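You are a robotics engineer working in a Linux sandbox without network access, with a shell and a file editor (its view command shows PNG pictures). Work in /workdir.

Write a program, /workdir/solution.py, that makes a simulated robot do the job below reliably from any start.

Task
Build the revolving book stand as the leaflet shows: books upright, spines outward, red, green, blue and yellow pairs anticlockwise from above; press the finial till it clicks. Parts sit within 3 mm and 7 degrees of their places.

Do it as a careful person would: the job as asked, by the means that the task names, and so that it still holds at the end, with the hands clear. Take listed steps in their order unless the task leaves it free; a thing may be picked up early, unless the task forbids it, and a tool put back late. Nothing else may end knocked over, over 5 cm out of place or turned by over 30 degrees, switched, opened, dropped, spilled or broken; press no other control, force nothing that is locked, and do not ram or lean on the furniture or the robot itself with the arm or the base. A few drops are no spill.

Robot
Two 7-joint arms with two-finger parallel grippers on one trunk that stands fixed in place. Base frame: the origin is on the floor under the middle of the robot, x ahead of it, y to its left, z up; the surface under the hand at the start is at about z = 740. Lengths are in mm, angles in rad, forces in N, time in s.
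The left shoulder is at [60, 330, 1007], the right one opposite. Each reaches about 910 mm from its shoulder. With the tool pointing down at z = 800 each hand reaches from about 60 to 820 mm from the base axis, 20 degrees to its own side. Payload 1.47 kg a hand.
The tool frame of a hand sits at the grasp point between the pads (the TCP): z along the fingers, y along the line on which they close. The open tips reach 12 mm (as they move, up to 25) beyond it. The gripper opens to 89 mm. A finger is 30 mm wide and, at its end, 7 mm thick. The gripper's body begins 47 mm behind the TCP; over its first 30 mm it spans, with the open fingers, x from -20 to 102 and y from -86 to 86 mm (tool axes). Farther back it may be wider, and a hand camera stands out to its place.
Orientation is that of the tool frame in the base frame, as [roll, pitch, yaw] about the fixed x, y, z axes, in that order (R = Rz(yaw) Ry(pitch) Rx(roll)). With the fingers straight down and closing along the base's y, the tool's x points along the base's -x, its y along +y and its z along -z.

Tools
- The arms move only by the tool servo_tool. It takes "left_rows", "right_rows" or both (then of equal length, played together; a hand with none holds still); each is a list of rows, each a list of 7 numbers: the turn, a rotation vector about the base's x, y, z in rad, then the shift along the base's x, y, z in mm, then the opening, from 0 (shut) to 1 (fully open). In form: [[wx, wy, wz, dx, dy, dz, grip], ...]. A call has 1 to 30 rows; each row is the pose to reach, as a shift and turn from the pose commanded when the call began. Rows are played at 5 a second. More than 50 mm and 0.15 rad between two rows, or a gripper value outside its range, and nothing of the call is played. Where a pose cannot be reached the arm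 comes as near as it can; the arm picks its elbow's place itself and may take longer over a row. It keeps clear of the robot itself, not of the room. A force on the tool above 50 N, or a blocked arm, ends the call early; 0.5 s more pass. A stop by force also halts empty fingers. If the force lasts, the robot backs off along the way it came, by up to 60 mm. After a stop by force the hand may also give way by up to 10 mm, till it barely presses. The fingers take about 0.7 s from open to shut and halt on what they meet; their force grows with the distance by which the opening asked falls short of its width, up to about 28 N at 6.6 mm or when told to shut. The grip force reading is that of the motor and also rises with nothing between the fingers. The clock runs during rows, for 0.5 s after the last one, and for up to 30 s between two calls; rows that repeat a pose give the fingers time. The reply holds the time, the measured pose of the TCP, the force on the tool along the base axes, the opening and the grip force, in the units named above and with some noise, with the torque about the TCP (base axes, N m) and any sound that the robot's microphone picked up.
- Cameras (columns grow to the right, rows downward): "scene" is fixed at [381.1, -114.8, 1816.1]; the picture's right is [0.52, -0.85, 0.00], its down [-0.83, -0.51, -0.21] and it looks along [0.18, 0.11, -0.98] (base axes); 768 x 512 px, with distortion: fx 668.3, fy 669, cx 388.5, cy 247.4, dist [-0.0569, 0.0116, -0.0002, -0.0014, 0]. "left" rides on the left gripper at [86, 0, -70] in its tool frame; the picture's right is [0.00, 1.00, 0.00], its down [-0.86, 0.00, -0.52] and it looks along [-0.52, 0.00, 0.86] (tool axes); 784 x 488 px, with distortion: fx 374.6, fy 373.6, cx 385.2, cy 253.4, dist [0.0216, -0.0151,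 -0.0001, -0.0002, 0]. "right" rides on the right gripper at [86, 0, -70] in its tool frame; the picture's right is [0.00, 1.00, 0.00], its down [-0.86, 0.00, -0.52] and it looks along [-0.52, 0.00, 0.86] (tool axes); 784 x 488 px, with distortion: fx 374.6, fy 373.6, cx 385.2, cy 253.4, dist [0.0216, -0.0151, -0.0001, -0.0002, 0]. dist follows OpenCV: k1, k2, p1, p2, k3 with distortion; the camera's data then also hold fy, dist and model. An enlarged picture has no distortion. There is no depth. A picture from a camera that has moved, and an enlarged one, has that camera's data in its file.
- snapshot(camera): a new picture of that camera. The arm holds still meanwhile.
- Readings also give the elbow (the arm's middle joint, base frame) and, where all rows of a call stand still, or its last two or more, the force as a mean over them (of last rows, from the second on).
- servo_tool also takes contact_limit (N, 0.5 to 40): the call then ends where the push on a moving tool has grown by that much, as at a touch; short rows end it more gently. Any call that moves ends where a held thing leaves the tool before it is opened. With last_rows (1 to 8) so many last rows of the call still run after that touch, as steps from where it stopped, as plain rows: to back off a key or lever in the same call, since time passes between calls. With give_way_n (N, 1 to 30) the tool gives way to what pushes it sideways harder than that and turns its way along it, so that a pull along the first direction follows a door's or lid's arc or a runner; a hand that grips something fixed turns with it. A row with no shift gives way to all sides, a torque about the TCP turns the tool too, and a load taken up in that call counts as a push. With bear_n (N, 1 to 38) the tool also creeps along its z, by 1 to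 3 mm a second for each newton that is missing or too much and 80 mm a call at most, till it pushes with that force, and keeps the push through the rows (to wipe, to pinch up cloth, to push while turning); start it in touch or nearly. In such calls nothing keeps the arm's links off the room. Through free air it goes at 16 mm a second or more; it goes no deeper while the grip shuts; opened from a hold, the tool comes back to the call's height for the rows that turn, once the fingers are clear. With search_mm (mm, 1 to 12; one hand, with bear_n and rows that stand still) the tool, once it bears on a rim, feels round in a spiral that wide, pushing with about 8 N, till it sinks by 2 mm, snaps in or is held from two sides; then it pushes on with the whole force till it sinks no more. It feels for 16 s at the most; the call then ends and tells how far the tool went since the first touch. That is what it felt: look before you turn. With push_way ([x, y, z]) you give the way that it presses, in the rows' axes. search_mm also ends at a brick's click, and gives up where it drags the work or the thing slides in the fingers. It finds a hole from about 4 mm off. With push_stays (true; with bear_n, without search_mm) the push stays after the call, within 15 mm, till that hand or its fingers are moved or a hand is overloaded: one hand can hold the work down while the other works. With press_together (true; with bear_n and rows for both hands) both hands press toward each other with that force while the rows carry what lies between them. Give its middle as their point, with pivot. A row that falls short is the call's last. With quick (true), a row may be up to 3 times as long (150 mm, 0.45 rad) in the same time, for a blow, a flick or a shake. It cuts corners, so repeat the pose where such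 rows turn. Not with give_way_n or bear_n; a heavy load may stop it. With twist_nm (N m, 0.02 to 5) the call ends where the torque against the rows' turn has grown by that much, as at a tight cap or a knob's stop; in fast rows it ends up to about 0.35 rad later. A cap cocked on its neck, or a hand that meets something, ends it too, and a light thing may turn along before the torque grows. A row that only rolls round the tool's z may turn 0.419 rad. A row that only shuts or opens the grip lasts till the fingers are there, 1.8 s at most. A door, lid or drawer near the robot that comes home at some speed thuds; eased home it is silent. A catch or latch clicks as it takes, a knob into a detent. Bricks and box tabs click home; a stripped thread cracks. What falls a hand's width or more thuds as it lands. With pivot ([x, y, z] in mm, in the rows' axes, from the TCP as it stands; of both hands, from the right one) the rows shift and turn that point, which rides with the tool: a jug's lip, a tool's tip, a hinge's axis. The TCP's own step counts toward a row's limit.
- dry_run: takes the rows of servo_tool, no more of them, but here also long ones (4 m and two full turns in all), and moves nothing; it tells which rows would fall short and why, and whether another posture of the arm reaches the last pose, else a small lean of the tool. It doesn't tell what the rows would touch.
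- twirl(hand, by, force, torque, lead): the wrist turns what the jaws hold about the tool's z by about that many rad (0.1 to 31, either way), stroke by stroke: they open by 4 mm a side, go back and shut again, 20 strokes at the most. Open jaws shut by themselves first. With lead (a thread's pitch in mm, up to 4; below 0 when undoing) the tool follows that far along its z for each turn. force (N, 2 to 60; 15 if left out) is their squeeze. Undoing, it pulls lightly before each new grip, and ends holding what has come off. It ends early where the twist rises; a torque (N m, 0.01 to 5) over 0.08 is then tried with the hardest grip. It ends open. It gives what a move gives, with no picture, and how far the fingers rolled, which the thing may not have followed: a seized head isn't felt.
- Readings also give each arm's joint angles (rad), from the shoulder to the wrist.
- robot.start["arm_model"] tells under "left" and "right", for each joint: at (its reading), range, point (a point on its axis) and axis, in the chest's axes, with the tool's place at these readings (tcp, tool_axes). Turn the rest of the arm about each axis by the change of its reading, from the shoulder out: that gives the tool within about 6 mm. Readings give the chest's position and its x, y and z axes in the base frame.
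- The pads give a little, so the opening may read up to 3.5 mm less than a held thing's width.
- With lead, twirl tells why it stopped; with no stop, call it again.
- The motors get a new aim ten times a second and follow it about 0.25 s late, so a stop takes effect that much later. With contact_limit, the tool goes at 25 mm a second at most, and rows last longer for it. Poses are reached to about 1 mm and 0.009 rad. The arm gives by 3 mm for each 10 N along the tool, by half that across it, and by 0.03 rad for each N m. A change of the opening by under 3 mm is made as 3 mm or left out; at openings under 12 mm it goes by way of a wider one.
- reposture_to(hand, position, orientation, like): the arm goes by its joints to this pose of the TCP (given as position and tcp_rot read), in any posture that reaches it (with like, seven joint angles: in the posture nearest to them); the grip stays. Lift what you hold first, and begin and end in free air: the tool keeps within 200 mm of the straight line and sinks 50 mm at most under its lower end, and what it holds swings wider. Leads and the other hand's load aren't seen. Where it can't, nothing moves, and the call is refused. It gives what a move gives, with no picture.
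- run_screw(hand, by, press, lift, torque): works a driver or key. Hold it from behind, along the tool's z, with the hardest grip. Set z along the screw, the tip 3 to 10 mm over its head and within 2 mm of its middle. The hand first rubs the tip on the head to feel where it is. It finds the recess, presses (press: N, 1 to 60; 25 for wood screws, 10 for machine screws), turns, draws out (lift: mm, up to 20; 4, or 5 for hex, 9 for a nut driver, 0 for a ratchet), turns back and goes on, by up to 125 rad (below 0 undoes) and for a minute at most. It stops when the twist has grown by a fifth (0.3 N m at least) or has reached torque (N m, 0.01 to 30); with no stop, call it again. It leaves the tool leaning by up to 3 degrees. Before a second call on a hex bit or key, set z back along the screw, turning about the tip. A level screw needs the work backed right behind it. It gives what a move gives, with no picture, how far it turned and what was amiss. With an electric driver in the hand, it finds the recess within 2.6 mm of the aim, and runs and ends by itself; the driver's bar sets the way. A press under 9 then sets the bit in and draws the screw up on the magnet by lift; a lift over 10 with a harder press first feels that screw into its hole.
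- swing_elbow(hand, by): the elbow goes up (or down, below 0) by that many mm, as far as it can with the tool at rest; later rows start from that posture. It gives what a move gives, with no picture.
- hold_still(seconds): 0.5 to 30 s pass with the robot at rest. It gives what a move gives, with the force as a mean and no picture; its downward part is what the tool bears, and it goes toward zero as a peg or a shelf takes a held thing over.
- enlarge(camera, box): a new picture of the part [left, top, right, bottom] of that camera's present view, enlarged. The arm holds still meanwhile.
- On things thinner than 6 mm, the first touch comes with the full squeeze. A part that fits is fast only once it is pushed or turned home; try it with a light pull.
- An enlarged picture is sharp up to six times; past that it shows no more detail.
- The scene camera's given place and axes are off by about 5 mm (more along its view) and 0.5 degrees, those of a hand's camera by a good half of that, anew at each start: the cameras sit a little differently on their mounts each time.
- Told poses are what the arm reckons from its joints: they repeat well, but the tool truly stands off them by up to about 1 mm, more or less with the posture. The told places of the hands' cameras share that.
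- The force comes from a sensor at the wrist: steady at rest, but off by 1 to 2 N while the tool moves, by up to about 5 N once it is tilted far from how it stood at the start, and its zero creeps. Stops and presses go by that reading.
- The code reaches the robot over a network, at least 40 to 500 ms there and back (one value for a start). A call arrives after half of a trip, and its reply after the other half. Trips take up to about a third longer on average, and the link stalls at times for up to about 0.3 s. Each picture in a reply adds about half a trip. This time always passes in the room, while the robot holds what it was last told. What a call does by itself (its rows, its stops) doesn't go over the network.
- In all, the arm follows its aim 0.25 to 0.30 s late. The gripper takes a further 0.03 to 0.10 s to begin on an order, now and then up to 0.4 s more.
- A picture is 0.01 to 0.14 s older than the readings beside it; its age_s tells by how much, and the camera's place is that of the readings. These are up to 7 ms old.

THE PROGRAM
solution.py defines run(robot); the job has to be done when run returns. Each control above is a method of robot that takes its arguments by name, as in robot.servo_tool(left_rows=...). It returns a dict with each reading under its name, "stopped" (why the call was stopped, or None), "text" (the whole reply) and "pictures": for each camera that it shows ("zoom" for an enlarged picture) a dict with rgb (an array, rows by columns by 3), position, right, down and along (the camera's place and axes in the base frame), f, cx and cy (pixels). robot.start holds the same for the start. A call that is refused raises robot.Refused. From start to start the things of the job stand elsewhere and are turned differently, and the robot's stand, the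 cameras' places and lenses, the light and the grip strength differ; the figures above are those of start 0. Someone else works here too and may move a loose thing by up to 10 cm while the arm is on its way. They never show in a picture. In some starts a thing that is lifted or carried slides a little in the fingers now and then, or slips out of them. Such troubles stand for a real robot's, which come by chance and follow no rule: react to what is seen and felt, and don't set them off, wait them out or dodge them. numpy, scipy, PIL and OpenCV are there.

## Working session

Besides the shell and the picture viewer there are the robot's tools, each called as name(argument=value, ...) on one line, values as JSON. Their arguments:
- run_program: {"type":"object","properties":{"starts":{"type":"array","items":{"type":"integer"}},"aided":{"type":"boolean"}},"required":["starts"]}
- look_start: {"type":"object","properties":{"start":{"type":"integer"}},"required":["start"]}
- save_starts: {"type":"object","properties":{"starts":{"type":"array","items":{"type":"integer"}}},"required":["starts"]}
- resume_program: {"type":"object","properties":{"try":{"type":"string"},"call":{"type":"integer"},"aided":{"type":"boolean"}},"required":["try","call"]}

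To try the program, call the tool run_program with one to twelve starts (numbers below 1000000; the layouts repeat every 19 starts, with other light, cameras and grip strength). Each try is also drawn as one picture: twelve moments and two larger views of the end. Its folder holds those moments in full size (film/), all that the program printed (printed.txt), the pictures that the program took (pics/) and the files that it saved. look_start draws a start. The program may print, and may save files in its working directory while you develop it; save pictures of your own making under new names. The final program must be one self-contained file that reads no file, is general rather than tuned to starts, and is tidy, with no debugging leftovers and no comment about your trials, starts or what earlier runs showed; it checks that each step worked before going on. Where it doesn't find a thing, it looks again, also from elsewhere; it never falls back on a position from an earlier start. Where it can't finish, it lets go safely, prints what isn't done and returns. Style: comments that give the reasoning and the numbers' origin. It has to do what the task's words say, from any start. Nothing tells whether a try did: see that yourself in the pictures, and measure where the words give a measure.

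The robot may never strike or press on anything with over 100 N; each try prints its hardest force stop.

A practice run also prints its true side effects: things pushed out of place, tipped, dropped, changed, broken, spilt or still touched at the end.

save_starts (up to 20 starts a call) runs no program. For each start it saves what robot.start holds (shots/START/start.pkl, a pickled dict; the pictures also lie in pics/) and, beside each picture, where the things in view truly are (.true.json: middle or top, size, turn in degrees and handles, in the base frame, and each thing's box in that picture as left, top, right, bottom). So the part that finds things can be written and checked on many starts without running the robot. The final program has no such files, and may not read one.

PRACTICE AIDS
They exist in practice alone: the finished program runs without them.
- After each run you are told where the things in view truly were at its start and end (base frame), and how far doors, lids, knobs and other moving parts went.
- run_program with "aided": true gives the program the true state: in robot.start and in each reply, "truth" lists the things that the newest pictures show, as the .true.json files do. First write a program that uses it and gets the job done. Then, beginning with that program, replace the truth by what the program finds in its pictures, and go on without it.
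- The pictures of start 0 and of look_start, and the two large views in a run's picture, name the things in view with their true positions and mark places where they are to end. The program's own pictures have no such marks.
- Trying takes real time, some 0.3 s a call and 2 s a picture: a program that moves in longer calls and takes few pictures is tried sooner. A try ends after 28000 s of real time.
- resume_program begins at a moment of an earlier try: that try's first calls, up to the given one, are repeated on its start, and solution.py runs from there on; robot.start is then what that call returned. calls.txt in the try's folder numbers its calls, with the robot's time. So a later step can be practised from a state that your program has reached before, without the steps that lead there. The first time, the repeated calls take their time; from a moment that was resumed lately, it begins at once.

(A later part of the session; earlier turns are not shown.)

```bash
cd /workdir && wc -l src/*.py && cat src/10_base.py src/12_shapes.py
```

```text
   120 src/10_base.py
   235 src/12_shapes.py
   220 src/14_view.py
   268 src/16_find.py
   223 src/20_hand.py
   109 src/25_grasp.py
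   412 src/30_bench.py
   409 src/40_job.py
  1996 total
"""Builds the revolving book stand in the leaflet's order."""
import itertools
from collections import Counter
from contextlib import suppress
from functools import partial

import cv2
import numpy as np
from scipy import ndimage
from scipy.spatial import cKDTree
from scipy.spatial.transform import Rotation

PI = np.pi
UP = np.array([0.0, 0.0, 1.0])
TABLE = 740.0
TRAY = 748.0
FULL_OPENING = 89.0
SHOULDER = {"left": np.array([60.0, 330.0, 1007.0]), "right": np.array([60.0, -330.0, 1007.0])}
CAMERA_TILT = 0.543


class Trouble(Exception):
    """A step did not work out."""


class OutOfReach(Trouble):
    """An arm stopped short in free air."""


def turn(vector):
    return Rotation.from_rotvec(np.array(vector, float)).as_matrix()


def turn_z(angle):
    c, s = np.cos(angle), np.sin(angle)
    return np.array([[c, -s, 0.0], [s, c, 0.0], [0.0, 0.0, 1.0]])


def turn_vector(matrix):
    return Rotation.from_matrix(matrix).as_rotvec()


def wrap(angle, period=2 * PI):
    return (angle + period / 2) % period - period / 2


def norm(vector):
    return float(np.linalg.norm(vector))


def unit(vector):
    return vector / norm(vector)


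def grid(*axes):
    return np.stack(np.meshgrid(*axes, indexing="ij"), axis=-1).reshape(-1, len(axes)).astype(float)


def at_height(point, z):
    return np.array([point[0], point[1], z], float)


def distances(points, others):
    """How far each point is from the nearest of the others, seen from above."""
    return cKDTree(others[:, :2]).query(points[:, :2])[0]


class Pose:
    """A place p and axes R; `a @ b` chains two poses, `a(points)` carries points along."""

    def __init__(self, p=(0, 0, 0), R=np.eye(3)):
        self.p, self.R = np.array(p, float), np.array(R, float)

    def __call__(self, points):
        return np.asarray(points, float) @ self.R.T + self.p

    def __matmul__(self, other):
        return Pose(self(other.p), self.R @ other.R)

    def inverse(self):
        return Pose(-self.p @ self.R, self.R.T)

    def shifted(self, by):
        return Pose(self.p + by, self.R)

    def toward(self, other, share):
        return Pose(self.p + share * (other.p - self.p), turn(share * turn_vector(other.R @ self.R.T)) @ self.R)

    def angle_to(self, other):
        return norm(turn_vector(self.R @ other.R.T))

    @property
    def yaw(self):
        """Taken from the y axis, which stays level when a hand tilts about its closing line."""
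        return float(np.arctan2(-self.R[0, 1], self.R[1, 1]))


def upright(point, yaw=0.0):
    return Pose(point, turn_z(yaw))


def nudged(pose, step, about=(0, 0, 0)):
    """The pose after a shift and a turn (six numbers) in its own axes, about a point of its own."""
    R = turn(step[3:])
    return pose @ Pose(np.add(step[:3], about) - R @ about, R)


def tool_pose(point, heading, tilt=0.0):
    """Fingers down with the camera on the side `heading`; `tilt` swings the tips to that side."""
    return Pose(point, turn_z(heading) @ np.diag([1.0, -1.0, -1.0]) @ turn([0, tilt, 0]))


def heading_of(tool):
    return wrap(tool.yaw + PI)


def tip_reach(opening):
    """How far the tips stand beyond the TCP: they swing on 55 mm links, from 25 mm at an
    opening of 18 mm to 12 mm when fully open."""
    return np.sqrt(55.0 ** 2 - ((opening - 18.0) / 2) ** 2) - 30.0
# ---------------------------------------------------------------------------------------------
# Shapes. Sizes were measured in enlarged hand-camera pictures of the kit. Each part's frame
# lies in the middle of its underside with z up.
# ---------------------------------------------------------------------------------------------

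FOOT_HEIGHT, SPINDLE_HEIGHT, RING_HEIGHT = 18.0, 156.0, 8.0
PLATE, STOREY, TOP_PLATE, BOSS = 15.0, 80.0, 8.0, 14.0
HOLE_AT, SLOT_AT, SLOT_DEPTH, PIN_DEPTH = 65.0, (44.0, -13.5), 9.0, 8.0
DECK_SEAT = TABLE + FOOT_HEIGHT + RING_HEIGHT
TOP_SEAT = DECK_SEAT + PLATE + STOREY
POST_TIPS = TOP_SEAT + 10
FINIAL_SEAT = TOP_SEAT + TOP_PLATE + BOSS + 1
SPINDLE_TOP = TABLE + SPINDLE_HEIGHT


def line(a, b, count):
    """Edge samples are rows of a point and the edge's direction there."""
    a, b = np.array(a, float), np.array(b, float)
    shares = (np.arange(count) + 1) / (count + 1)
    return np.c_[a + np.outer(shares, b - a), np.tile((b - a) / norm(b - a), (count, 1))]


def circle(centre, radius, count):
    a = np.arange(count) * 2 * PI / count
    return np.c_[centre + radius * np.c_[np.cos(a), np.sin(a), 0 * a], -np.sin(a), np.cos(a), 0 * a]


def fourfold(*samples):
    rows = np.vstack(samples).reshape(-1, 3)
    return np.vstack([(rows @ turn_z(k * PI / 2).T).reshape(-1, 6) for k in range(4)])


def box_corners(box):
    return grid(*zip(*box))


def box_points(box, spacing):
    return grid(*[np.linspace(a, b, int((b - a) / spacing) + 2) for a, b in zip(*box)])


def box_edges(box, spacing):
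    return np.vstack([line(a, b, max(8, int(norm(b - a) / spacing)))
                      for a, b in itertools.combinations(box_corners(box), 2) if (a != b).sum() == 1])


def behind_boxes(points, eye, boxes):
    """Which points a box hides. Boxes are shrunk by 0.3 mm so as not to hide their own edges."""
    hidden = np.zeros(len(points), bool)
    way = eye - points + 1e-9
    for low, high in boxes:
        a, b = (np.add(low, 0.3) - points) / way, (np.add(high, -0.3) - points) / way
        enter, leave = np.minimum(a, b).max(1), np.maximum(a, b).min(1)
        hidden |= (enter < leave) & (leave > 0) & (enter < 1)
    return hidden


def gap_to(points, pose, boxes):
    """The gap between boxes at a pose and the nearest of these points."""
    q = pose.inverse()(points)
    return min(np.linalg.norm(np.maximum(np.maximum(low - q, q - high), 0), axis=1).min() for low, high in boxes)


class Shape:
    """A part's colour, its visible edges, boxes that block the view, and points that fill its bulk."""

    def __init__(self, name, colour, edges, boxes, bulk=None):
        self.name, self.colour, self.boxes = name, colour, boxes
        self.edges = np.vstack([np.zeros((0, 6)), *edges])
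        self.cloud = np.vstack([box_points(box, 7) for box in bulk or boxes])
        self.middle = UP * self.cloud[:, 2].max() / 2

    @property
    def size(self):
        return np.ptp(self.cloud, axis=0)

    def outline(self, eye):
        return self.edges[~behind_boxes(self.edges[:, :3], eye, self.boxes)]


class Turned(Shape):
    """A turned part, from its profile of (z, radius); its outline depends on the viewpoint."""

    def __init__(self, name, colour, profile, rims, boxes, spacing):
        super().__init__(name, colour, [circle((0, 0, z), r, count) for z, r, count in rims], boxes)
        self.profile = np.array(profile, float)
        self.flank = np.vstack([line((r0, 0, z0), (r1, 0, z1), max(1, int((z1 - z0) / spacing)))
                                for (z0, r0), (z1, r1) in zip(profile, profile[1:]) if z1 - z0 > 1])
        self.cloud = np.vstack([circle((0, 0, z), r, 4 * int(r / 4 + 2))[:, :3]
                                for a, b in zip(self.profile, self.profile[1:])
                                for z, r in np.linspace(a, b, int(norm(b - a) / 7) + 2)])

    def outline(self, eye):
        r, _, z, dr, _, dz = self.flank.T
        grazing = (r + dr / dz * (eye[2] - z)) / (np.hypot(eye[0], eye[1]) + 1e-9)
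        samples = [self.edges]
        for side in (1, -1):
            a = np.arctan2(eye[1], eye[0]) + side * np.arccos(np.clip(grazing, -1, 1))
            c, s = np.cos(a), np.sin(a)
            samples.append(np.c_[r * c, r * s, z, dr * c, dr * s, dz][abs(grazing) < 1])
        samples = np.vstack(samples)
        way = eye - samples[:, :3]
        way /= np.linalg.norm(way, axis=1, keepdims=True)
        ray = samples[:, None, :3] + np.geomspace(0.7, 150, 40)[:, None] * way[:, None]
        bulk = np.interp(ray[..., 2], *self.profile.T, left=0, right=0)
        return samples[~(np.hypot(ray[..., 0], ray[..., 1]) < bulk - 0.1).any(1)]


FOOT = Turned("foot", "wood", [(0, 70), (7.5, 70), (18, 55.5), (18.01, 4), (151, 4), (156, 2)],
              [(7.5, 70, 80), (156, 2, 16)],
              [((-x, -y, 0), (x, y, 13)) for x, y in ((69, 17), (61, 37), (50, 50), (37, 61), (17, 69))]
              + [((-4, -4, 13), (4, 4, 156))], 4)
RING = Turned("bearing ring", "brass", [(0, 18), (8, 18)], [(0, 18, 40), (8, 18, 60), (8, 4.4, 30)],
              [((-16, -16, 0), (16, 16, 8))], 3)
LOWER_DECK = Shape("lower deck", "wood", [
    fourfold(line((75, -75, 15), (75, 75, 15), 24), line((75, -75, 0), (75, 75, 0), 8),
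             circle((HOLE_AT, HOLE_AT, 15), 4.25, 16),
             line((18, -10.75, 15), (70, -10.75, 15), 10), line((18, -16.25, 15), (70, -16.25, 15), 10),
             line((15.5, -15.5, 95), (15.5, 15.5, 95), 8)),
    circle((0, 0, 95), 4.55, 24)],
    [((-75, -75, 0), (75, 75, 15)), ((-15.5, -15.5, 15), (15.5, 15.5, 95))])
TOP_DECK = Shape("top deck", "wood", [
    fourfold(line((75, -75, 8), (75, 75, 8), 24), line((75, -75, 0), (75, 75, 0), 8),
             circle((HOLE_AT, HOLE_AT, 8), 4.75, 20)),
    circle((0, 0, 22), 18, 30), circle((0, 0, 22), 4.4, 24)],
    [((-75, -75, 0), (75, 75, 8)), ((-13, -13, 8), (13, 13, 22))])
PARTITION_BOX = ((-25.85, -2.5, 0.1), (25.85, 2.5, 88.9))
PARTITION = Shape("partition", "pale", [box_edges(PARTITION_BOX, 5)], [PARTITION_BOX])
POST = Turned("post", "wood",
              [(0, 2), (4, 3.9), (8, 3.9), (8.01, 6.7), (17, 6.7), (19, 4.8), (22, 6.3), (26, 4.6), (42, 6.2),
               (54, 6.2), (70, 4.7), (75, 6.3), (79, 4.8), (81, 6.7), (89, 6.7), (89.01, 3.9), (94, 3.9),
               (98.2, 2.2)],
              [(8.01, 6.7, 30), (89, 6.7, 36), (98.2, 2.2, 16)], [((-6.5, -6.5, 0), (6.5, 6.5, 98))], 2.5)
FINIAL = Turned("finial", "brass", [(0, 11), (13, 11), (15.5, 5.8), (21, 9.7), (24, 9.9), (31, 4)],
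                [(0, 11, 40), (0, 4.2, 20), (13, 11, 40), (31, 4, 12)], [((-10, -10, 0), (10, 10, 31))], 1.2)
FINIAL_DROOP = 0.11    # on its side it tips by this angle onto its bulb
# A book's spine faces its +x and bears a label near the top. The pages lie a little inside the covers.
BOOK = Shape("book", "white", [
    *[line((-25, y, z), (23, y, z), 8) for y in (-12.05, 12.05) for z in (0.3, 70.1)],
    *[line((-23, y, 69.2), (21, y, 69.2), 14) for y in (-9.85, 9.85)],
    *[line((x, -9.5, z), (x, 9.5, z), 10) for x, z in ((-23.5, 1.5), (-23.5, 68.5), (21.3, 69.2), (24.7, 0.5))],
    *[line((x, side * y, 0), (x, side * y, 70), 8)
      for x, y in ((-24.2, 9.7), (-24.9, 11.9), (22.8, 12.1)) for side in (-1, 1)],
    line((24.2, -11, 69.3), (24.2, 11, 69.3), 5),
    *[line((25, -8.6, z), (25, 8.6, z), 8) for z in (44.3, 60.3)],
    *[line((25, y, 44.3), (25, y, 60.3), 5) for y in (-8.6, 8.6)]],
    [((-23.2, -11.6, 1.4), (24.4, 11.6, 68.3))], bulk=[((-25, -12, 0), (25, 12, 70))])
SAME_UPSIDE_DOWN = (RING, PARTITION, POST)


def tray(name, x, y, racks):
    """The rim stands only 3 mm above the tray's floor, so it counts as barring fingers from outside only."""
    rim = [((-x, a, 0), (x, a + 5, 7)) for a in (-y, y - 5)] + [((a, -y, 0), (a + 5, y, 7)) for a in (-x, x - 5)]
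    return Shape(name, "pale", [], rim + racks)


TRAYS = [tray("left tray", 170, 145, [((x - 8, -110, 8), (x + 8, -70, 23)) for x in (-130, -88, -46, -4)]),
         tray("right tray", 135, 125, [((-110, -105, 8), (-80, 105, 18))])]
LEAFLET = Shape("leaflet", "any", [], [((0, -210, 0), (2, 210, 330))])
LEAFLET_LEAN = 0.555


def finger_boxes(opening):
    """The fingers' bulk in the tool frame, as one hand's camera shows the other hand."""
    gap, tip = opening / 2, tip_reach(opening)
    finger = [((-15, gap, tip - 42), (15, gap + 6.5, tip)),                  # the thin end
              ((-8.5, gap, tip - 18), (8.5, gap + 15, tip - 7.5)),           # the rib on its back
              ((-15, gap, tip - 52), (15, gap + 15, tip - 18)),
              ((-15, gap, tip - 55), (15, gap + 20, tip - 41)),              # the linkage
              ((-15, gap + 3, tip - 75), (15, gap + 36, tip - 52)),
              ((-15, gap + 20, tip - 85), (15, min(gap + 60, 86), tip - 62))]
    return finger + [((low[0], -high[1], low[2]), (high[0], -low[1], high[2])) for low, high in finger]


# Palm, wrist, camera and the camera's bracket.
BODY_BOXES = [((-28, -60, -85), (28, 60, -47)), ((-53, -55, -300), (42, 55, -83)),
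              ((74, -16, -100), (110, 16, -58)), ((30, -10, -130), (90, 10, -80))]


def lowest(pose, boxes):
    return pose(np.vstack([box_corners(box) for box in boxes]))[:, 2].min()


class Thing:
    """A part and where it was last seen or put."""

    def __init__(self, shape, pose, cover=None):
        self.shape, self.pose, self.cover = shape, pose, cover
        self.home = None    # where it was last taken from
        self.seat = None    # its pose on the lower deck, once it is there

    def at(self, pose):
        return Thing(self.shape, pose, self.cover)

    @property
    def colours(self):
        return [self.shape.colour, self.cover] if self.cover else [self.shape.colour]

    @property
    def cloud(self):
        return self.pose(self.shape.cloud)

    @property
    def middle(self):
        return self.pose(self.shape.middle)

    @property
    def bottom(self):
        return self.cloud[:, 2].min()

    @property
    def top(self):
        return self.cloud[:, 2].max()

    @property
    def stands(self):
        return self.pose.R[2, 2] > 0.85

    @property
    def slant(self):
        """The turn, in its own axes, that would lay it flat on its lowest face."""
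        up = self.pose.R[2]
        return np.cross(np.sign(up) * (abs(up) == abs(up).max()), up)

    def turn_by(self, vector):
        self.pose = nudged(self.pose, np.r_[0, 0, 0, vector], self.shape.middle)

    def simplify(self):
        """Of poses that look alike, takes the one with z upward and, for a turned part, y level."""
        if self.shape in SAME_UPSIDE_DOWN and self.pose.R[2, 2] < -0.1:
            self.turn_by([0, PI, 0])
        if isinstance(self.shape, Turned) and not self.stands:
            self.turn_by([0, 0, np.arctan2(-self.pose.R[2, 1], -self.pose.R[2, 0])])

    def __str__(self):
        return f"{self.cover} {self.shape.name}" if self.cover else self.shape.name
```

```bash
cd /workdir && cat src/14_view.py src/16_find.py
```

```text
# ---------------------------------------------------------------------------------------------
# Pictures, and fitting a shape's edges to them.
# ---------------------------------------------------------------------------------------------

# Ranges of hue (degrees) and saturation, and the least brightness, sampled from the kit. Pale wood
# loses its colour in glare; only its brightness then tells it from the grey tray.
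COLOURS = {
    "wood": [(14, 33, 0.33, 1, 25)], "pale": [(31, 64, 0.25, 0.6, 80), (31, 64, 0.1, 0.6, 200)],
    "brass": [(33, 60, 0.55, 1, 30)], "white": [(-40, 320, 0, 0.24, 175)], "grey": [(-40, 320, 0, 0.24, 80)],
    "felt": [(75, 195, 0.05, 0.42, 12)], "red": [(-30, 13, 0.36, 1, 35)],
    "green": [(85, 170, 0.38, 1, 25)], "blue": [(200, 255, 0.3, 1, 25)],
    "yellow": [(38, 66, 0.42, 1, 60)]}
PAIRS = ("red", "green", "blue", "yellow")
FELT_TINT = np.array([0.833, 1.0, 0.85])


def camera_pose(picture):
    u, _, v = np.linalg.svd(np.array([picture[axis] for axis in ("right", "down", "along")], float).T)
    return Pose(picture["position"], u @ v)


class View:
    """One picture of a hand camera, freed of lens distortion."""

    def __init__(self, picture, hand):
        self.hand, self.tool = hand, hand.pose
        self.fingers = finger_boxes(hand.opening)
        self.load = [hand.thing.at(hand.thing.pose)] if hand.thing else []
        # The camera's data count from a pixel's corner, OpenCV from its middle.
        self.K = np.array([[picture["f"], 0, picture["cx"] - 0.5],
                           [0, picture.get("fy", picture["f"]), picture["cy"] - 0.5], [0, 0, 1]])
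        self.rgb = np.ascontiguousarray(picture["rgb"], np.uint8)
        self.size = self.rgb.shape[1::-1]
        if picture.get("dist") is not None:
            maps = cv2.initUndistortRectifyMap(self.K, np.array(picture["dist"], float), None, self.K,
                                               self.size, cv2.CV_32FC1)
            self.rgb = cv2.remap(self.rgb, *maps, cv2.INTER_CUBIC, borderMode=cv2.BORDER_REPLICATE)
        self.smooth = cv2.GaussianBlur(self.rgb.astype(np.float32), (0, 0), 0.9)
        self.told = camera_pose(picture)
        self.masks = {}

    @property
    def camera(self):
        return self.told @ self.hand.mount

    def project(self, points):
        q = self.camera.inverse()(np.atleast_2d(points)) @ self.K.T
        return q[:, :2] / np.maximum(q[:, 2:], 1.0)

    def sees(self, points, screens=()):
        """Which points lie in the picture, hidden neither by the fingers nor by other things."""
        pixels = self.project(points)
        seen = (pixels > 3).all(1) & (pixels < np.subtract(self.size, 4)).all(1)
        for pose, boxes in [(self.tool, self.fingers)] + [(t.pose, t.shape.boxes) for t in screens]:
            back = pose.inverse()
            seen &= ~behind_boxes(back(points), back(self.camera.p), boxes)
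        return seen

    def clear_of(self, screens):
        """Where the picture shows neither the fingers nor these things."""
        mask, camera = np.ones(self.size[::-1], np.uint8), self.camera
        for pose, boxes in [(self.tool, self.fingers)] + [(t.pose, t.shape.boxes) for t in screens]:
            for low, high in boxes:
                points = pose(box_points((np.add(low, -3), np.add(high, 3)), 60))
                points = points[camera.inverse()(points)[:, 2] > 20]
                if len(points):
                    cv2.fillConvexPoly(mask, cv2.convexHull(self.project(points).astype(np.int32)), 0)
        return mask.astype(np.float32)

    def felt_balance(self):
        """Channel gains that give the table's felt its usual tint, undoing the colour cast."""
        r, g, b = self.smooth.transpose(2, 0, 1)
        felt = np.median(self.smooth[(g > 1.06 * r) & (g > b) & (g < 1.7 * r)], axis=0)
        return np.clip(np.nan_to_num(FELT_TINT * felt[1] / felt, nan=1.0), 0.8, 1.25)

    def mask(self, name):
        if name not in self.masks:
            self.masks[name] = self.segment(name)
        return self.masks[name]

    def segment(self, name):
        """Where the picture shows a colour; "dark" is a hole or slot in wood. "paper" is no mask
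        but the log of the weakest channel, in which paper outshines any cover in the same light."""
        if name == "paper":
            return np.log(self.smooth.min(2) + 10)
        if name == "dark":
            red = self.smooth[..., 0]
            around = cv2.morphologyEx(red, cv2.MORPH_CLOSE, np.ones((25, 25), np.uint8))
            return (red < 0.5 * around).astype(np.float32)
        balanced = (self.smooth * self.hand.balance).astype(np.float32)
        hue, saturation, value = cv2.split(cv2.cvtColor(balanced, cv2.COLOR_RGB2HSV))
        hue = (hue + 40) % 360 - 40
        return np.float32(np.any([(hue >= h0) & (hue <= h1) & (saturation >= s0) & (saturation <= s1)
                                  & (value >= darkest) for h0, h1, s0, s1, darkest in COLOURS[name]], axis=0))

    def shows(self, name, points, screens=()):
        """The colour mask at those points that are in sight."""
        u, v = np.round(self.project(points)[self.sees(points, screens)]).astype(int).T
        return self.mask(name)[v, u]

    def edges_across(self, pixels, normals, reach):
        """Offsets and strengths (0 to 1) of the six clearest edges along each normal."""
        steps = np.arange(-reach - 1, reach + 1.01, 0.5)
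        along = np.c_[normals[:, 1], -normals[:, 0]]
        lanes = []
        for aside in (-1.5, 0, 1.5):
            at = ((pixels + aside * along)[:, None] + steps[:, None] * normals[:, None]).astype(np.float32)
            lanes.append(cv2.remap(self.smooth, at[..., 0], at[..., 1], cv2.INTER_CUBIC,
                                   borderMode=cv2.BORDER_REPLICATE))
        mean = sum(lanes) / 3
        slope = np.linalg.norm(mean[:, 2:] - mean[:, :-2], axis=2)
        askew = np.linalg.norm(lanes[2] - lanes[0], axis=2)[:, 2:-2] / 3
        before, here, after = slope[:, :-2], slope[:, 1:-1], slope[:, 2:]
        # Grain alone gives slopes of about 2 grey levels a pixel; edges that run askew count less.
        clear = np.maximum(here - 1.5 * askew - 1.5, 0) * (here >= before) * (here > after)
        offsets = steps[2:-2] + 0.25 * (before - after) / np.minimum(before - 2 * here + after, -1e-3)
        best = np.argsort(-clear, axis=1)[:, :6]
        clear = np.take_along_axis(clear, best, 1)
        return np.take_along_axis(offsets, best, 1) * (clear > 0), clear / (clear + 4)


class Edges:
    """A shape's outline laid over one picture, with the picture's edges near each sample."""

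    def __init__(self, shape, pose, view, spread, about, screens):
        samples = shape.outline(pose.inverse()(view.camera.p))
        screens = [*screens, *(load for load in view.load if load.shape.name != shape.name)]
        samples = samples[view.sees(pose(samples[:, :3]), screens)]
        self.view, self.points, self.directions = view, samples[:, :3], samples[:, 3:]
        self.pixels = view.project(pose(self.points))
        along = view.project(pose(self.points + 0.05 * self.directions)) - self.pixels
        self.normals = np.c_[-along[:, 1], along[:, 0]] / (np.hypot(*along.T)[:, None] + 1e-12)
        self.jacobian = np.stack([self.shift(nudged(pose, 1e-3 * axis, about)) * 1e3
                                  for axis in np.eye(6)], axis=1)
        # An edge is good to about 0.7 pixels, and the models to about 0.2 mm.
        self.blur = np.full(len(samples), np.hypot(0.7, 0.2 * view.K[0, 0] / norm(pose.p - view.camera.p)))
        self.offsets = self.strengths = np.zeros((0, 6))
        if len(samples):
            reach = np.linalg.norm(self.jacobian * spread, axis=1).max() * 2.5 + 7 * self.blur[0]
            self.offsets, self.strengths = view.edges_across(self.pixels, self.normals, min(int(reach), 120))

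    def shift(self, pose):
        return ((self.view.project(pose(self.points)) - self.pixels) * self.normals).sum(1)


class Fit:
    """The pose near `guess` at which a shape's outline lies best on the pictures' edges.

    `spread` tells how far off the guess may be (three shifts, three turns, in the shape's axes).
    A cloud of trial poses that shrinks round the best one gets past stray edges; least squares
    then finish. `met` tells which samples of the visible outline lie on an edge, and `support`
    their share: under 0.35 where the thing is not, 0.45 to 0.98 where it is."""

    DICE = np.random.default_rng(0)

    def __init__(self, shape, guess, views, spread, about=(0, 0, 0), screens=(), start=np.zeros(6)):
        spread, about = np.maximum(spread, 1e-6), np.array(about, float)
        self.step, self.support, self.met = start.copy(), 0.0, np.zeros(0, bool)
        self.pose = nudged(guess, self.step, about)
        for share, slack in [(1, 1), (0.6, 1), (0.35, 1), (0.2, 1), (0.1, 1), (0, 3), (0, 2), (0, 1), (0, 1)]:
            self.edges = [Edges(shape, self.pose, view, share * spread, about, screens) for view in views]
            J, blur, offsets, strengths = (np.concatenate([getattr(e, name) for e in self.edges])
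                                           for name in ("jacobian", "blur", "offsets", "strengths"))
            if len(J) < 15:
                return
            if share:
                trials = np.vstack([np.zeros(6), self.DICE.normal(size=(500, 6))]) * share * spread
                width = np.hypot(blur, 0.3 * share * np.linalg.norm(J * spread, axis=1))
                moved = (trials @ J.T / width).astype(np.float32)
                near = np.zeros_like(moved)
                for offset, strength in zip(np.float32(offsets.T / width), np.float32(strengths.T)):
                    near = np.maximum(near, strength / (1 + (moved - offset) ** 2))
                self.step += trials[np.argmax(near.mean(1) - 0.002 * (((self.step + trials) / spread) ** 2).sum(1))]
            else:
                weights = strengths / (1 + (offsets / (slack * blur[:, None])) ** 2) ** 2
                self.matched = offsets[np.arange(len(J)), weights.argmax(1)]
                self.weight = weights.max(1) / blur ** 2
                normal = J.T @ (J * self.weight[:, None]) + np.diag(spread ** -2.0)
                self.step += np.linalg.solve(normal, J.T @ (self.weight * self.matched) - self.step / spread ** 2)
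            self.pose = nudged(guess, self.step, about)
        self.met = ((abs(offsets) < 1.5 * blur[:, None]) & (strengths > 0.25)).any(1)
        self.support = float(self.met.mean())

    def traced(self):
        """The samples that met an edge in the one view, each moved exactly onto that edge."""
        edges = self.edges[0]
        across = edges.jacobian[:, :3]
        moved = edges.points + across * (self.matched / ((across ** 2).sum(1) + 1e-9))[:, None]
        return np.c_[moved, edges.directions][self.met & (abs(self.matched) < 1.5 * edges.blur)]


def best_fit(shape, guess, views, spread, about=(0, 0, 0), screens=()):
    """A fit can settle on a parallel edge, so a doubtful one is tried again from where it ended."""
    best = Fit(shape, guess, views, spread, about, screens)
    for _ in range(3):
        if best.support > 0.9:
            break
        best = max(best, Fit(shape, guess, views, spread, about, screens, best.step), key=lambda f: f.support)
    return best


def calibrate(hand, fits):
    """Finds how the camera sits on its mount: only with the right mount do views of the deck
    from several headings and places agree. Returns the deck's pose and the misfit in pixels."""
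    deck = upright(np.mean([fit.pose.p for fit in fits], axis=0), fits[0].pose.yaw)
    deck.p[2] = min((TABLE, TRAY, DECK_SEAT), key=lambda z: abs(z - deck.p[2]) - 5 * (z == TRAY))

    def misses(x):
        hand.mount = nudged(Pose(), x[:6])
        return np.concatenate([(fit.edges[0].shift(nudged(deck, x[6:])) - fit.matched) * np.sqrt(fit.weight)
                               for fit in fits])

    # The mount is told to 3 mm and 0.3 degrees; the deck lies level at a known height.
    spread = np.array([3, 3, 3, 0.005, 0.005, 0.005, 9, 9, 0.05, 0.001, 0.001, 0.1])
    x = np.zeros(12)
    for _ in range(4):
        miss = misses(x)
        J = np.stack([(misses(x + 1e-4 * axis) - miss) * 1e4 for axis in np.eye(12)], axis=1)
        x -= np.linalg.solve(J.T @ J + np.diag(spread ** -2.0), J.T @ miss + x / spread ** 2)
    return nudged(deck, x[6:]), float(np.sqrt(np.mean(misses(x) ** 2)))
# ---------------------------------------------------------------------------------------------
# Finding things anywhere on the table. Colour masks are laid out as plans at the height of a
# part's top; only what truly lies at that height coincides in pictures from several places.
# ---------------------------------------------------------------------------------------------

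class Plan:
    """A grid over all of the table that the arms reach; rows run along x."""

    CELL, LOW, SHAPE = 1.5, np.array([190.0, -760.0]), (506, 880)

    def __init__(self, views, screens=(), area=1):
        self.views, self.area = views, area
        self.clear = [view.clear_of(screens) for view in views]

    @classmethod
    def place(cls, cells):
        return cls.LOW + cls.CELL * np.asarray(cells)

    @classmethod
    def warp(cls, view, z):
        """The map from cells at a height to a view's pixels."""
        return view.K @ view.camera.R.T @ np.c_[[0, cls.CELL, 0], [cls.CELL, 0, 0], at_height(cls.LOW, z) - view.camera.p]

    def stack(self, colour, heights):
        """For each view: where the colour shows at all these heights, and where that is in sight."""
        least = np.array([np.min([cv2.warpPerspective(np.dstack([view.mask(colour), clear]), self.warp(view, z),
                                                      self.SHAPE[::-1], flags=cv2.INTER_LINEAR | cv2.WARP_INVERSE_MAP)
                                  for z in heights], axis=0) for view, clear in zip(self.views, self.clear)])
        return least[..., 0] * least[..., 1], least[..., 1]

    def layer(self, colour, *heights):
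        """The share of the views that show the colour; what only one view covers counts less."""
        shown, seen = self.stack(colour, heights)
        return shown.sum(0) / np.maximum(seen.sum(0), 1.7)

    def match(self, terms, radius, yaws=(0.0,)):
        """The best score and yaw in each cell. A term is a layer and a function of x and y in the
        part's frame that tells where the layer should be set and where it should not."""
        half = int(radius / self.CELL)
        x, y = np.mgrid[-half:half + 1, -half:half + 1] * self.CELL
        best, best_yaw = np.full(self.SHAPE, -9.0, np.float32), np.zeros(self.SHAPE)
        for yaw in yaws:
            score, (c, s) = 0, (np.cos(yaw), np.sin(yaw))
            for layer, pattern in terms:
                inside, outside = pattern(c * x + s * y, c * y - s * x)
                kernel = (inside / inside.sum() - outside / outside.sum()) / len(terms)
                score = score + cv2.filter2D(layer, -1, kernel.astype(np.float32), borderType=cv2.BORDER_CONSTANT)
            best_yaw[score > best] = yaw
            best = np.maximum(best, score)
        return best, best_yaw

    def peaks(self, matches, least, apart, most):
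        """The best scores with their poses; `matches` holds a match for each height of rest."""
        levels = list(matches)
        scores = np.array([matches[z][0] for z in levels]) * self.area
        rows, columns = np.indices(self.SHAPE)
        found = []
        while len(found) < most and scores.max() > least:
            level, i, j = np.unravel_index(scores.argmax(), scores.shape)
            place, yaw = at_height(self.place((i, j)), levels[level]), matches[levels[level]][1][i, j]
            found.append((float(scores.max()), upright(place, yaw)))
            scores[:, np.hypot(rows - i, columns - j) < apart / self.CELL] = -9
        return found


def disc(radius, gap, rim):
    return lambda x, y: (np.hypot(x, y) < radius, abs(np.hypot(x, y) - radius - gap - rim / 2) < rim / 2)


def oblong(half_x, half_y, gap, rim):
    def pattern(x, y):
        out = np.maximum(abs(x) - half_x, abs(y) - half_y)
        return out < 0, (out > gap) & (out < gap + rim)
    return pattern


def corner_holes(x, y):
    return disc(4, 2, 3)(abs(x) - HOLE_AT, abs(y) - HOLE_AT)


def slots(x, y):
    four = [oblong(25, 2.5, 2, 4)(a - SLOT_AT[0], b - SLOT_AT[1]) for a, b in ((x, y), (y, -x), (-x, -y), (-y, x))]
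    return np.any(four, axis=0)


def find_foot(plan):
    return plan.peaks({TABLE: plan.match([(plan.layer("wood", TABLE + 10), disc(68, 4, 9))], 84)}, 0.45, 80, 2)


def find_deck(plan, thickness, levels, marks):
    matches = {}
    for z in levels:
        dark = plan.layer("dark", z + thickness)
        terms = [(plan.layer("wood", z + thickness), oblong(74, 74, 3, 6))] + [(dark, mark) for mark in marks]
        matches[z] = plan.match(terms, 118, np.radians(np.arange(-45, 45, 2.5)))
    return plan.peaks(matches, 0.3, 100, 3)


def find_lower_deck(plan):
    return find_deck(plan, PLATE, [TRAY - 3, DECK_SEAT], [corner_holes, slots])


def find_top_deck(plan):
    return find_deck(plan, TOP_PLATE, [TRAY - 3, POST_TIPS], [corner_holes])


def find_ring(plan):
    return plan.peaks({z: plan.match([(plan.layer("brass", z + RING_HEIGHT), disc(17, 3, 4))], 26)
                       for z in (TABLE, TRAY, TABLE + FOOT_HEIGHT)}, 0.35, 25, 4)


def find_finial(plan):
    return plan.peaks({z: plan.match([(plan.layer("brass", z + 11), disc(11, 9, 5))], 27)
                       for z in (TABLE, TRAY)}, 0.25, 25, 8)


def find_partitions(plan):
    layer = plan.layer("pale", *(TRAY + np.array([15, 40, 65, 87])))
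    return plan.peaks({TRAY: plan.match([(layer, oblong(25, 2.3, 3, 6))], 38, np.radians(np.arange(0, 180, 4)))},
                      0.35, 30, 6)


def find_posts(plan):
    layer = plan.layer("wood", *(TRAY + np.array([16, 35, 55, 75, 90])))
    return plan.peaks({TRAY + 2: plan.match([(layer, disc(5, 5, 6))], 18)}, 0.4, 25, 6)


def find_books(plan):
    return plan.peaks({z: plan.match([(plan.layer("white", z + 69), oblong(22, 9.5, 1.5, 4))], 34,
                                     np.radians(np.arange(0, 180, 5))) for z in (TABLE, TRAY)}, 0.4, 24, 12)


def votes_map(view, colour, known, rivals, area):
    """1 where a picture shows a colour that no known thing accounts for, -1 where it does not, and
    0 where that tells nothing, as a known thing or one of the `rivals` colours may be in front."""
    on_table = cv2.warpPerspective(area, Plan.warp(view, TABLE), view.size)
    unclaimed = view.clear_of([thing for thing in known if {colour, "any"} & set(thing.colours)])
    absent = 1 - np.max([view.mask(name) for name in {colour, *rivals}], axis=0)
    votes = view.mask(colour) * unclaimed * on_table - absent * view.clear_of(known)
    return np.pad(cv2.GaussianBlur(votes, (0, 0), 2)[1:-1, 1:-1], 1)


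def patches(thing):
    """A thing's colours, each with points about its middle that show it, the ways these face, and
    how much it says to see that colour. Pages in shade are as grey as the tray."""
    shape = thing.shape
    if shape is not BOOK:
        points = 0.9 * (shape.cloud[Fit.DICE.permutation(len(shape.cloud))[:50]] - shape.middle)
        return [(shape.colour, points, 0 * points, 1)]
    bound = np.vstack([grid((-21, -7, 7, 21), (-12, 12), (-31, -10, 10, 31)), grid((25,), (-8, 8), (-31, 0, 31))])
    pages = np.vstack([grid((-18, 0, 17), (-6, 6), (-35, 35)), grid((-25,), (-6, 6), (-28, 0, 28))])
    return [(colour, points, np.trunc(points / (25, 12, 35)), worth)
            for colour, points, worth in ((thing.cover, bound, 1), ("grey", pages, 0.4))]


def find_fallen(thing, views, known, rivals, area):
    """Poses of a thing that may lie anyhow: it has to fill, and stay inside, its colour's patch in
    every view. Random poses are tried where the patches meet, and the best are bred on."""
    parts, dice = patches(thing), Fit.DICE
    maps = [[np.minimum(votes_map(view, colour, known, rivals, area), worth) for colour, _, _, worth in parts]
            for view in views]
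    halo = grid(*[(-1, 0, 1)] * 3)[::2] * (thing.shape.size / 2 + 12)

    def votes(view, layer, points):
        u, v = np.clip(view.project(points.reshape(-1, 3)) + 0.5, 0, np.subtract(view.size, 1)).astype(int).T
        return layer[v, u].reshape(points.shape[:-1])

    def rate(middles, turns):
        total = count = spill = 0
        for view, layers in zip(views, maps):
            eyes = np.einsum("ni,nij->nj", view.camera.p - middles, turns)
            for layer, (_, points, normals, _) in zip(layers, parts):
                facing = eyes @ normals.T >= 40 * abs(normals).sum(1)
                total += (votes(view, layer, middles[:, None] + points @ turns.transpose(0, 2, 1)) * facing).sum(1)
                count += facing.sum(1)
            spill += np.maximum(votes(view, layers[0], middles[:, None] + halo @ turns.transpose(0, 2, 1)), 0).mean(1)
        sunk = np.maximum(TABLE - middles[:, 2] - (turns[:, 2] @ parts[0][1].T).min(1), 0)
        return total / count - 0.5 * spill / len(views) - 0.02 * sunk

    cells = Plan.place(4 * np.argwhere(area[::4, ::4]))
    space = np.vstack([np.c_[cells, np.full(len(cells), TABLE + z)] for z in (4, 12, 22, 34, 47, 65, 90, 125)])
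    cast = np.array([[votes(view, layer, space) for layer in layers] for view, layers in zip(views, maps)], float)
    promise = np.maximum(cast.max(1).sum(0) - 0.7, 0) ** 3 * (cast[:, 0].max(0) > 0.5)
    if not promise.any():
        return []
    count = 6000
    squarely = Rotation.create_group("O").as_matrix()[dice.integers(24, size=count)]
    turns = turn(dice.normal(size=(count, 3)) * dice.random((count, 1)) ** 2) @ turn(
        UP * dice.uniform(0, 2 * PI, (count, 1))) @ squarely
    middles = dice.choice(space, count, p=promise / promise.sum())
    scores, found = rate(middles, turns), []
    for _ in range(30):
        middle, R = middles[scores.argmax()], turns[scores.argmax()]
        # Later picks are steered toward other places.
        scores[scores.argmax()] = -9
        scores -= 0.02 * (np.linalg.norm(middles - middle, axis=1) < 40)
        for size in (1, 1, 0.7, 0.5, 0.35, 0.25, 0.15, 0.1):
            steps = np.vstack([np.zeros(6), dice.normal(size=(100, 6))]) * size
            brood = middle + 7 * steps[:, :3], turn(0.25 * steps[:, 3:]) @ R
            rated = rate(*brood)
            middle, R = (trials[rated.argmax()] for trials in brood)
        found.append((rated.max(), Pose(middle - R @ thing.shape.middle, R)))
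    found.sort(key=lambda pair: -pair[0])
    return [(0.4 + 0.5 * score, pose) for score, pose in found[:10] if score > 0.1]


def shown_on(thing, name, points, views, screens):
    """The mean of a mask over those of a thing's own points that are in sight; NaN if few are."""
    shown = np.concatenate([view.shows(name, thing.pose(points), [thing, *screens]) for view in views])
    return shown.mean() if len(shown) > 5 else np.nan


def cover_of(book, views, screens):
    covers = grid(np.linspace(-20, 20, 9), (-11.7, 11.7), (20, 35, 45, 55, 62, 69.5))
    share, cover = max((np.nan_to_num(shown_on(book, name, covers, views, screens)), name) for name in PAIRS)
    return cover if share > 0.2 else None


def spine_evidence(book, views, screens):
    """Above zero if the +x end is the spine: that end is bound in the covers' colour, while the
    other shows the pages. Both are sampled equally far from the pages' middle at x = -1.1."""
    end = np.vstack([grid((23.6, 24.4, 25.2), np.linspace(-6, 6, 7), (69.7 if book.pose.R[2, 2] > 0 else 0.3,)),
                     grid((26.3,), np.linspace(-6, 6, 5), (5, 31, 39, 65))])
    spine, fore = (shown_on(book, book.cover, end * (side, 1, 1) - (1.1, 0, 0), views, screens) for side in (1, -1))
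    return np.nan_to_num(spine, nan=0.4) - np.nan_to_num(fore, nan=0.4)


def label_is_low(book, views, screens):
    """The label is 0.8 to 1.3 lighter than the spine, on the scale of the "paper" map."""
    low, middle, high = (shown_on(book, "paper", grid((25.2,), np.linspace(-6, 6, 5), z + np.linspace(-4, 4, 4)),
                                  views, screens) for z in (18, 35, 52))
    return low > middle + 0.35 and low > high + 0.35


def lying_finial(middle, yaw):
    """The finial on its side; `middle` is on the surface."""
    return upright(middle, yaw) @ Pose([-14, 0, 12.4], turn([0, PI / 2 + FINIAL_DROOP, 0]))


def leaflet_foot(x, y):
    out = np.maximum(-x, abs(y) - 211)
    return (out < 0) & (x < 50), (out > 3) & (out < 20) & (x < 50)


class Table:
    """What stays put: the top's extent, and the leaflet's board and the two trays, each of which
    leaves an oblong gap of its own size in the felt."""

    def __init__(self, views):
        plan = Plan(views)
        felt = plan.stack("felt", [TABLE])[0].max(0)
        self.felt = np.uint8(cv2.medianBlur(felt, 5) > 0.5)
        wide = cv2.erode(np.uint8(plan.layer("felt", TABLE) > 0.5), np.ones((15, 15), np.uint8))
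        hull = cv2.convexHull(cv2.findNonZero(cv2.dilate(wide, np.ones((21, 21), np.uint8))))
        self.area = cv2.fillConvexPoly(np.zeros(Plan.SHAPE, np.float32), hull, 1)

        def find(pattern):
            match = plan.match([(-felt, pattern)], 242, np.radians(np.arange(-21, 22, 1.5)))
            return [pose for _, pose in plan.peaks({TABLE: match}, 0.5, 100, 1)]
        self.fixtures = [Thing(LEAFLET, pose @ Pose(R=turn([0, LEAFLET_LEAN, 0]))) for pose in find(leaflet_foot)]
        self.fixtures += [Thing(shape, pose) for shape in TRAYS for pose in find(oblong(*shape.size[:2] / 2, 2, 8))]

    def spots(self, foot=None):
        """Places 6 mm apart, and how far each is from anything but bare felt, were the foot taken away."""
        places = Plan.place(np.dstack(np.indices(Plan.SHAPE)))
        felt = self.felt | (np.linalg.norm(places - foot.pose.p[:2], axis=2) < 75) if foot else self.felt
        bare = cv2.distanceTransform(np.pad(felt[1:-1, 1:-1], 1), cv2.DIST_L2, 5)[::4, ::4].ravel() * Plan.CELL
        return np.c_[places[::4, ::4].reshape(-1, 2), np.full(len(bare), TABLE)], bare
```

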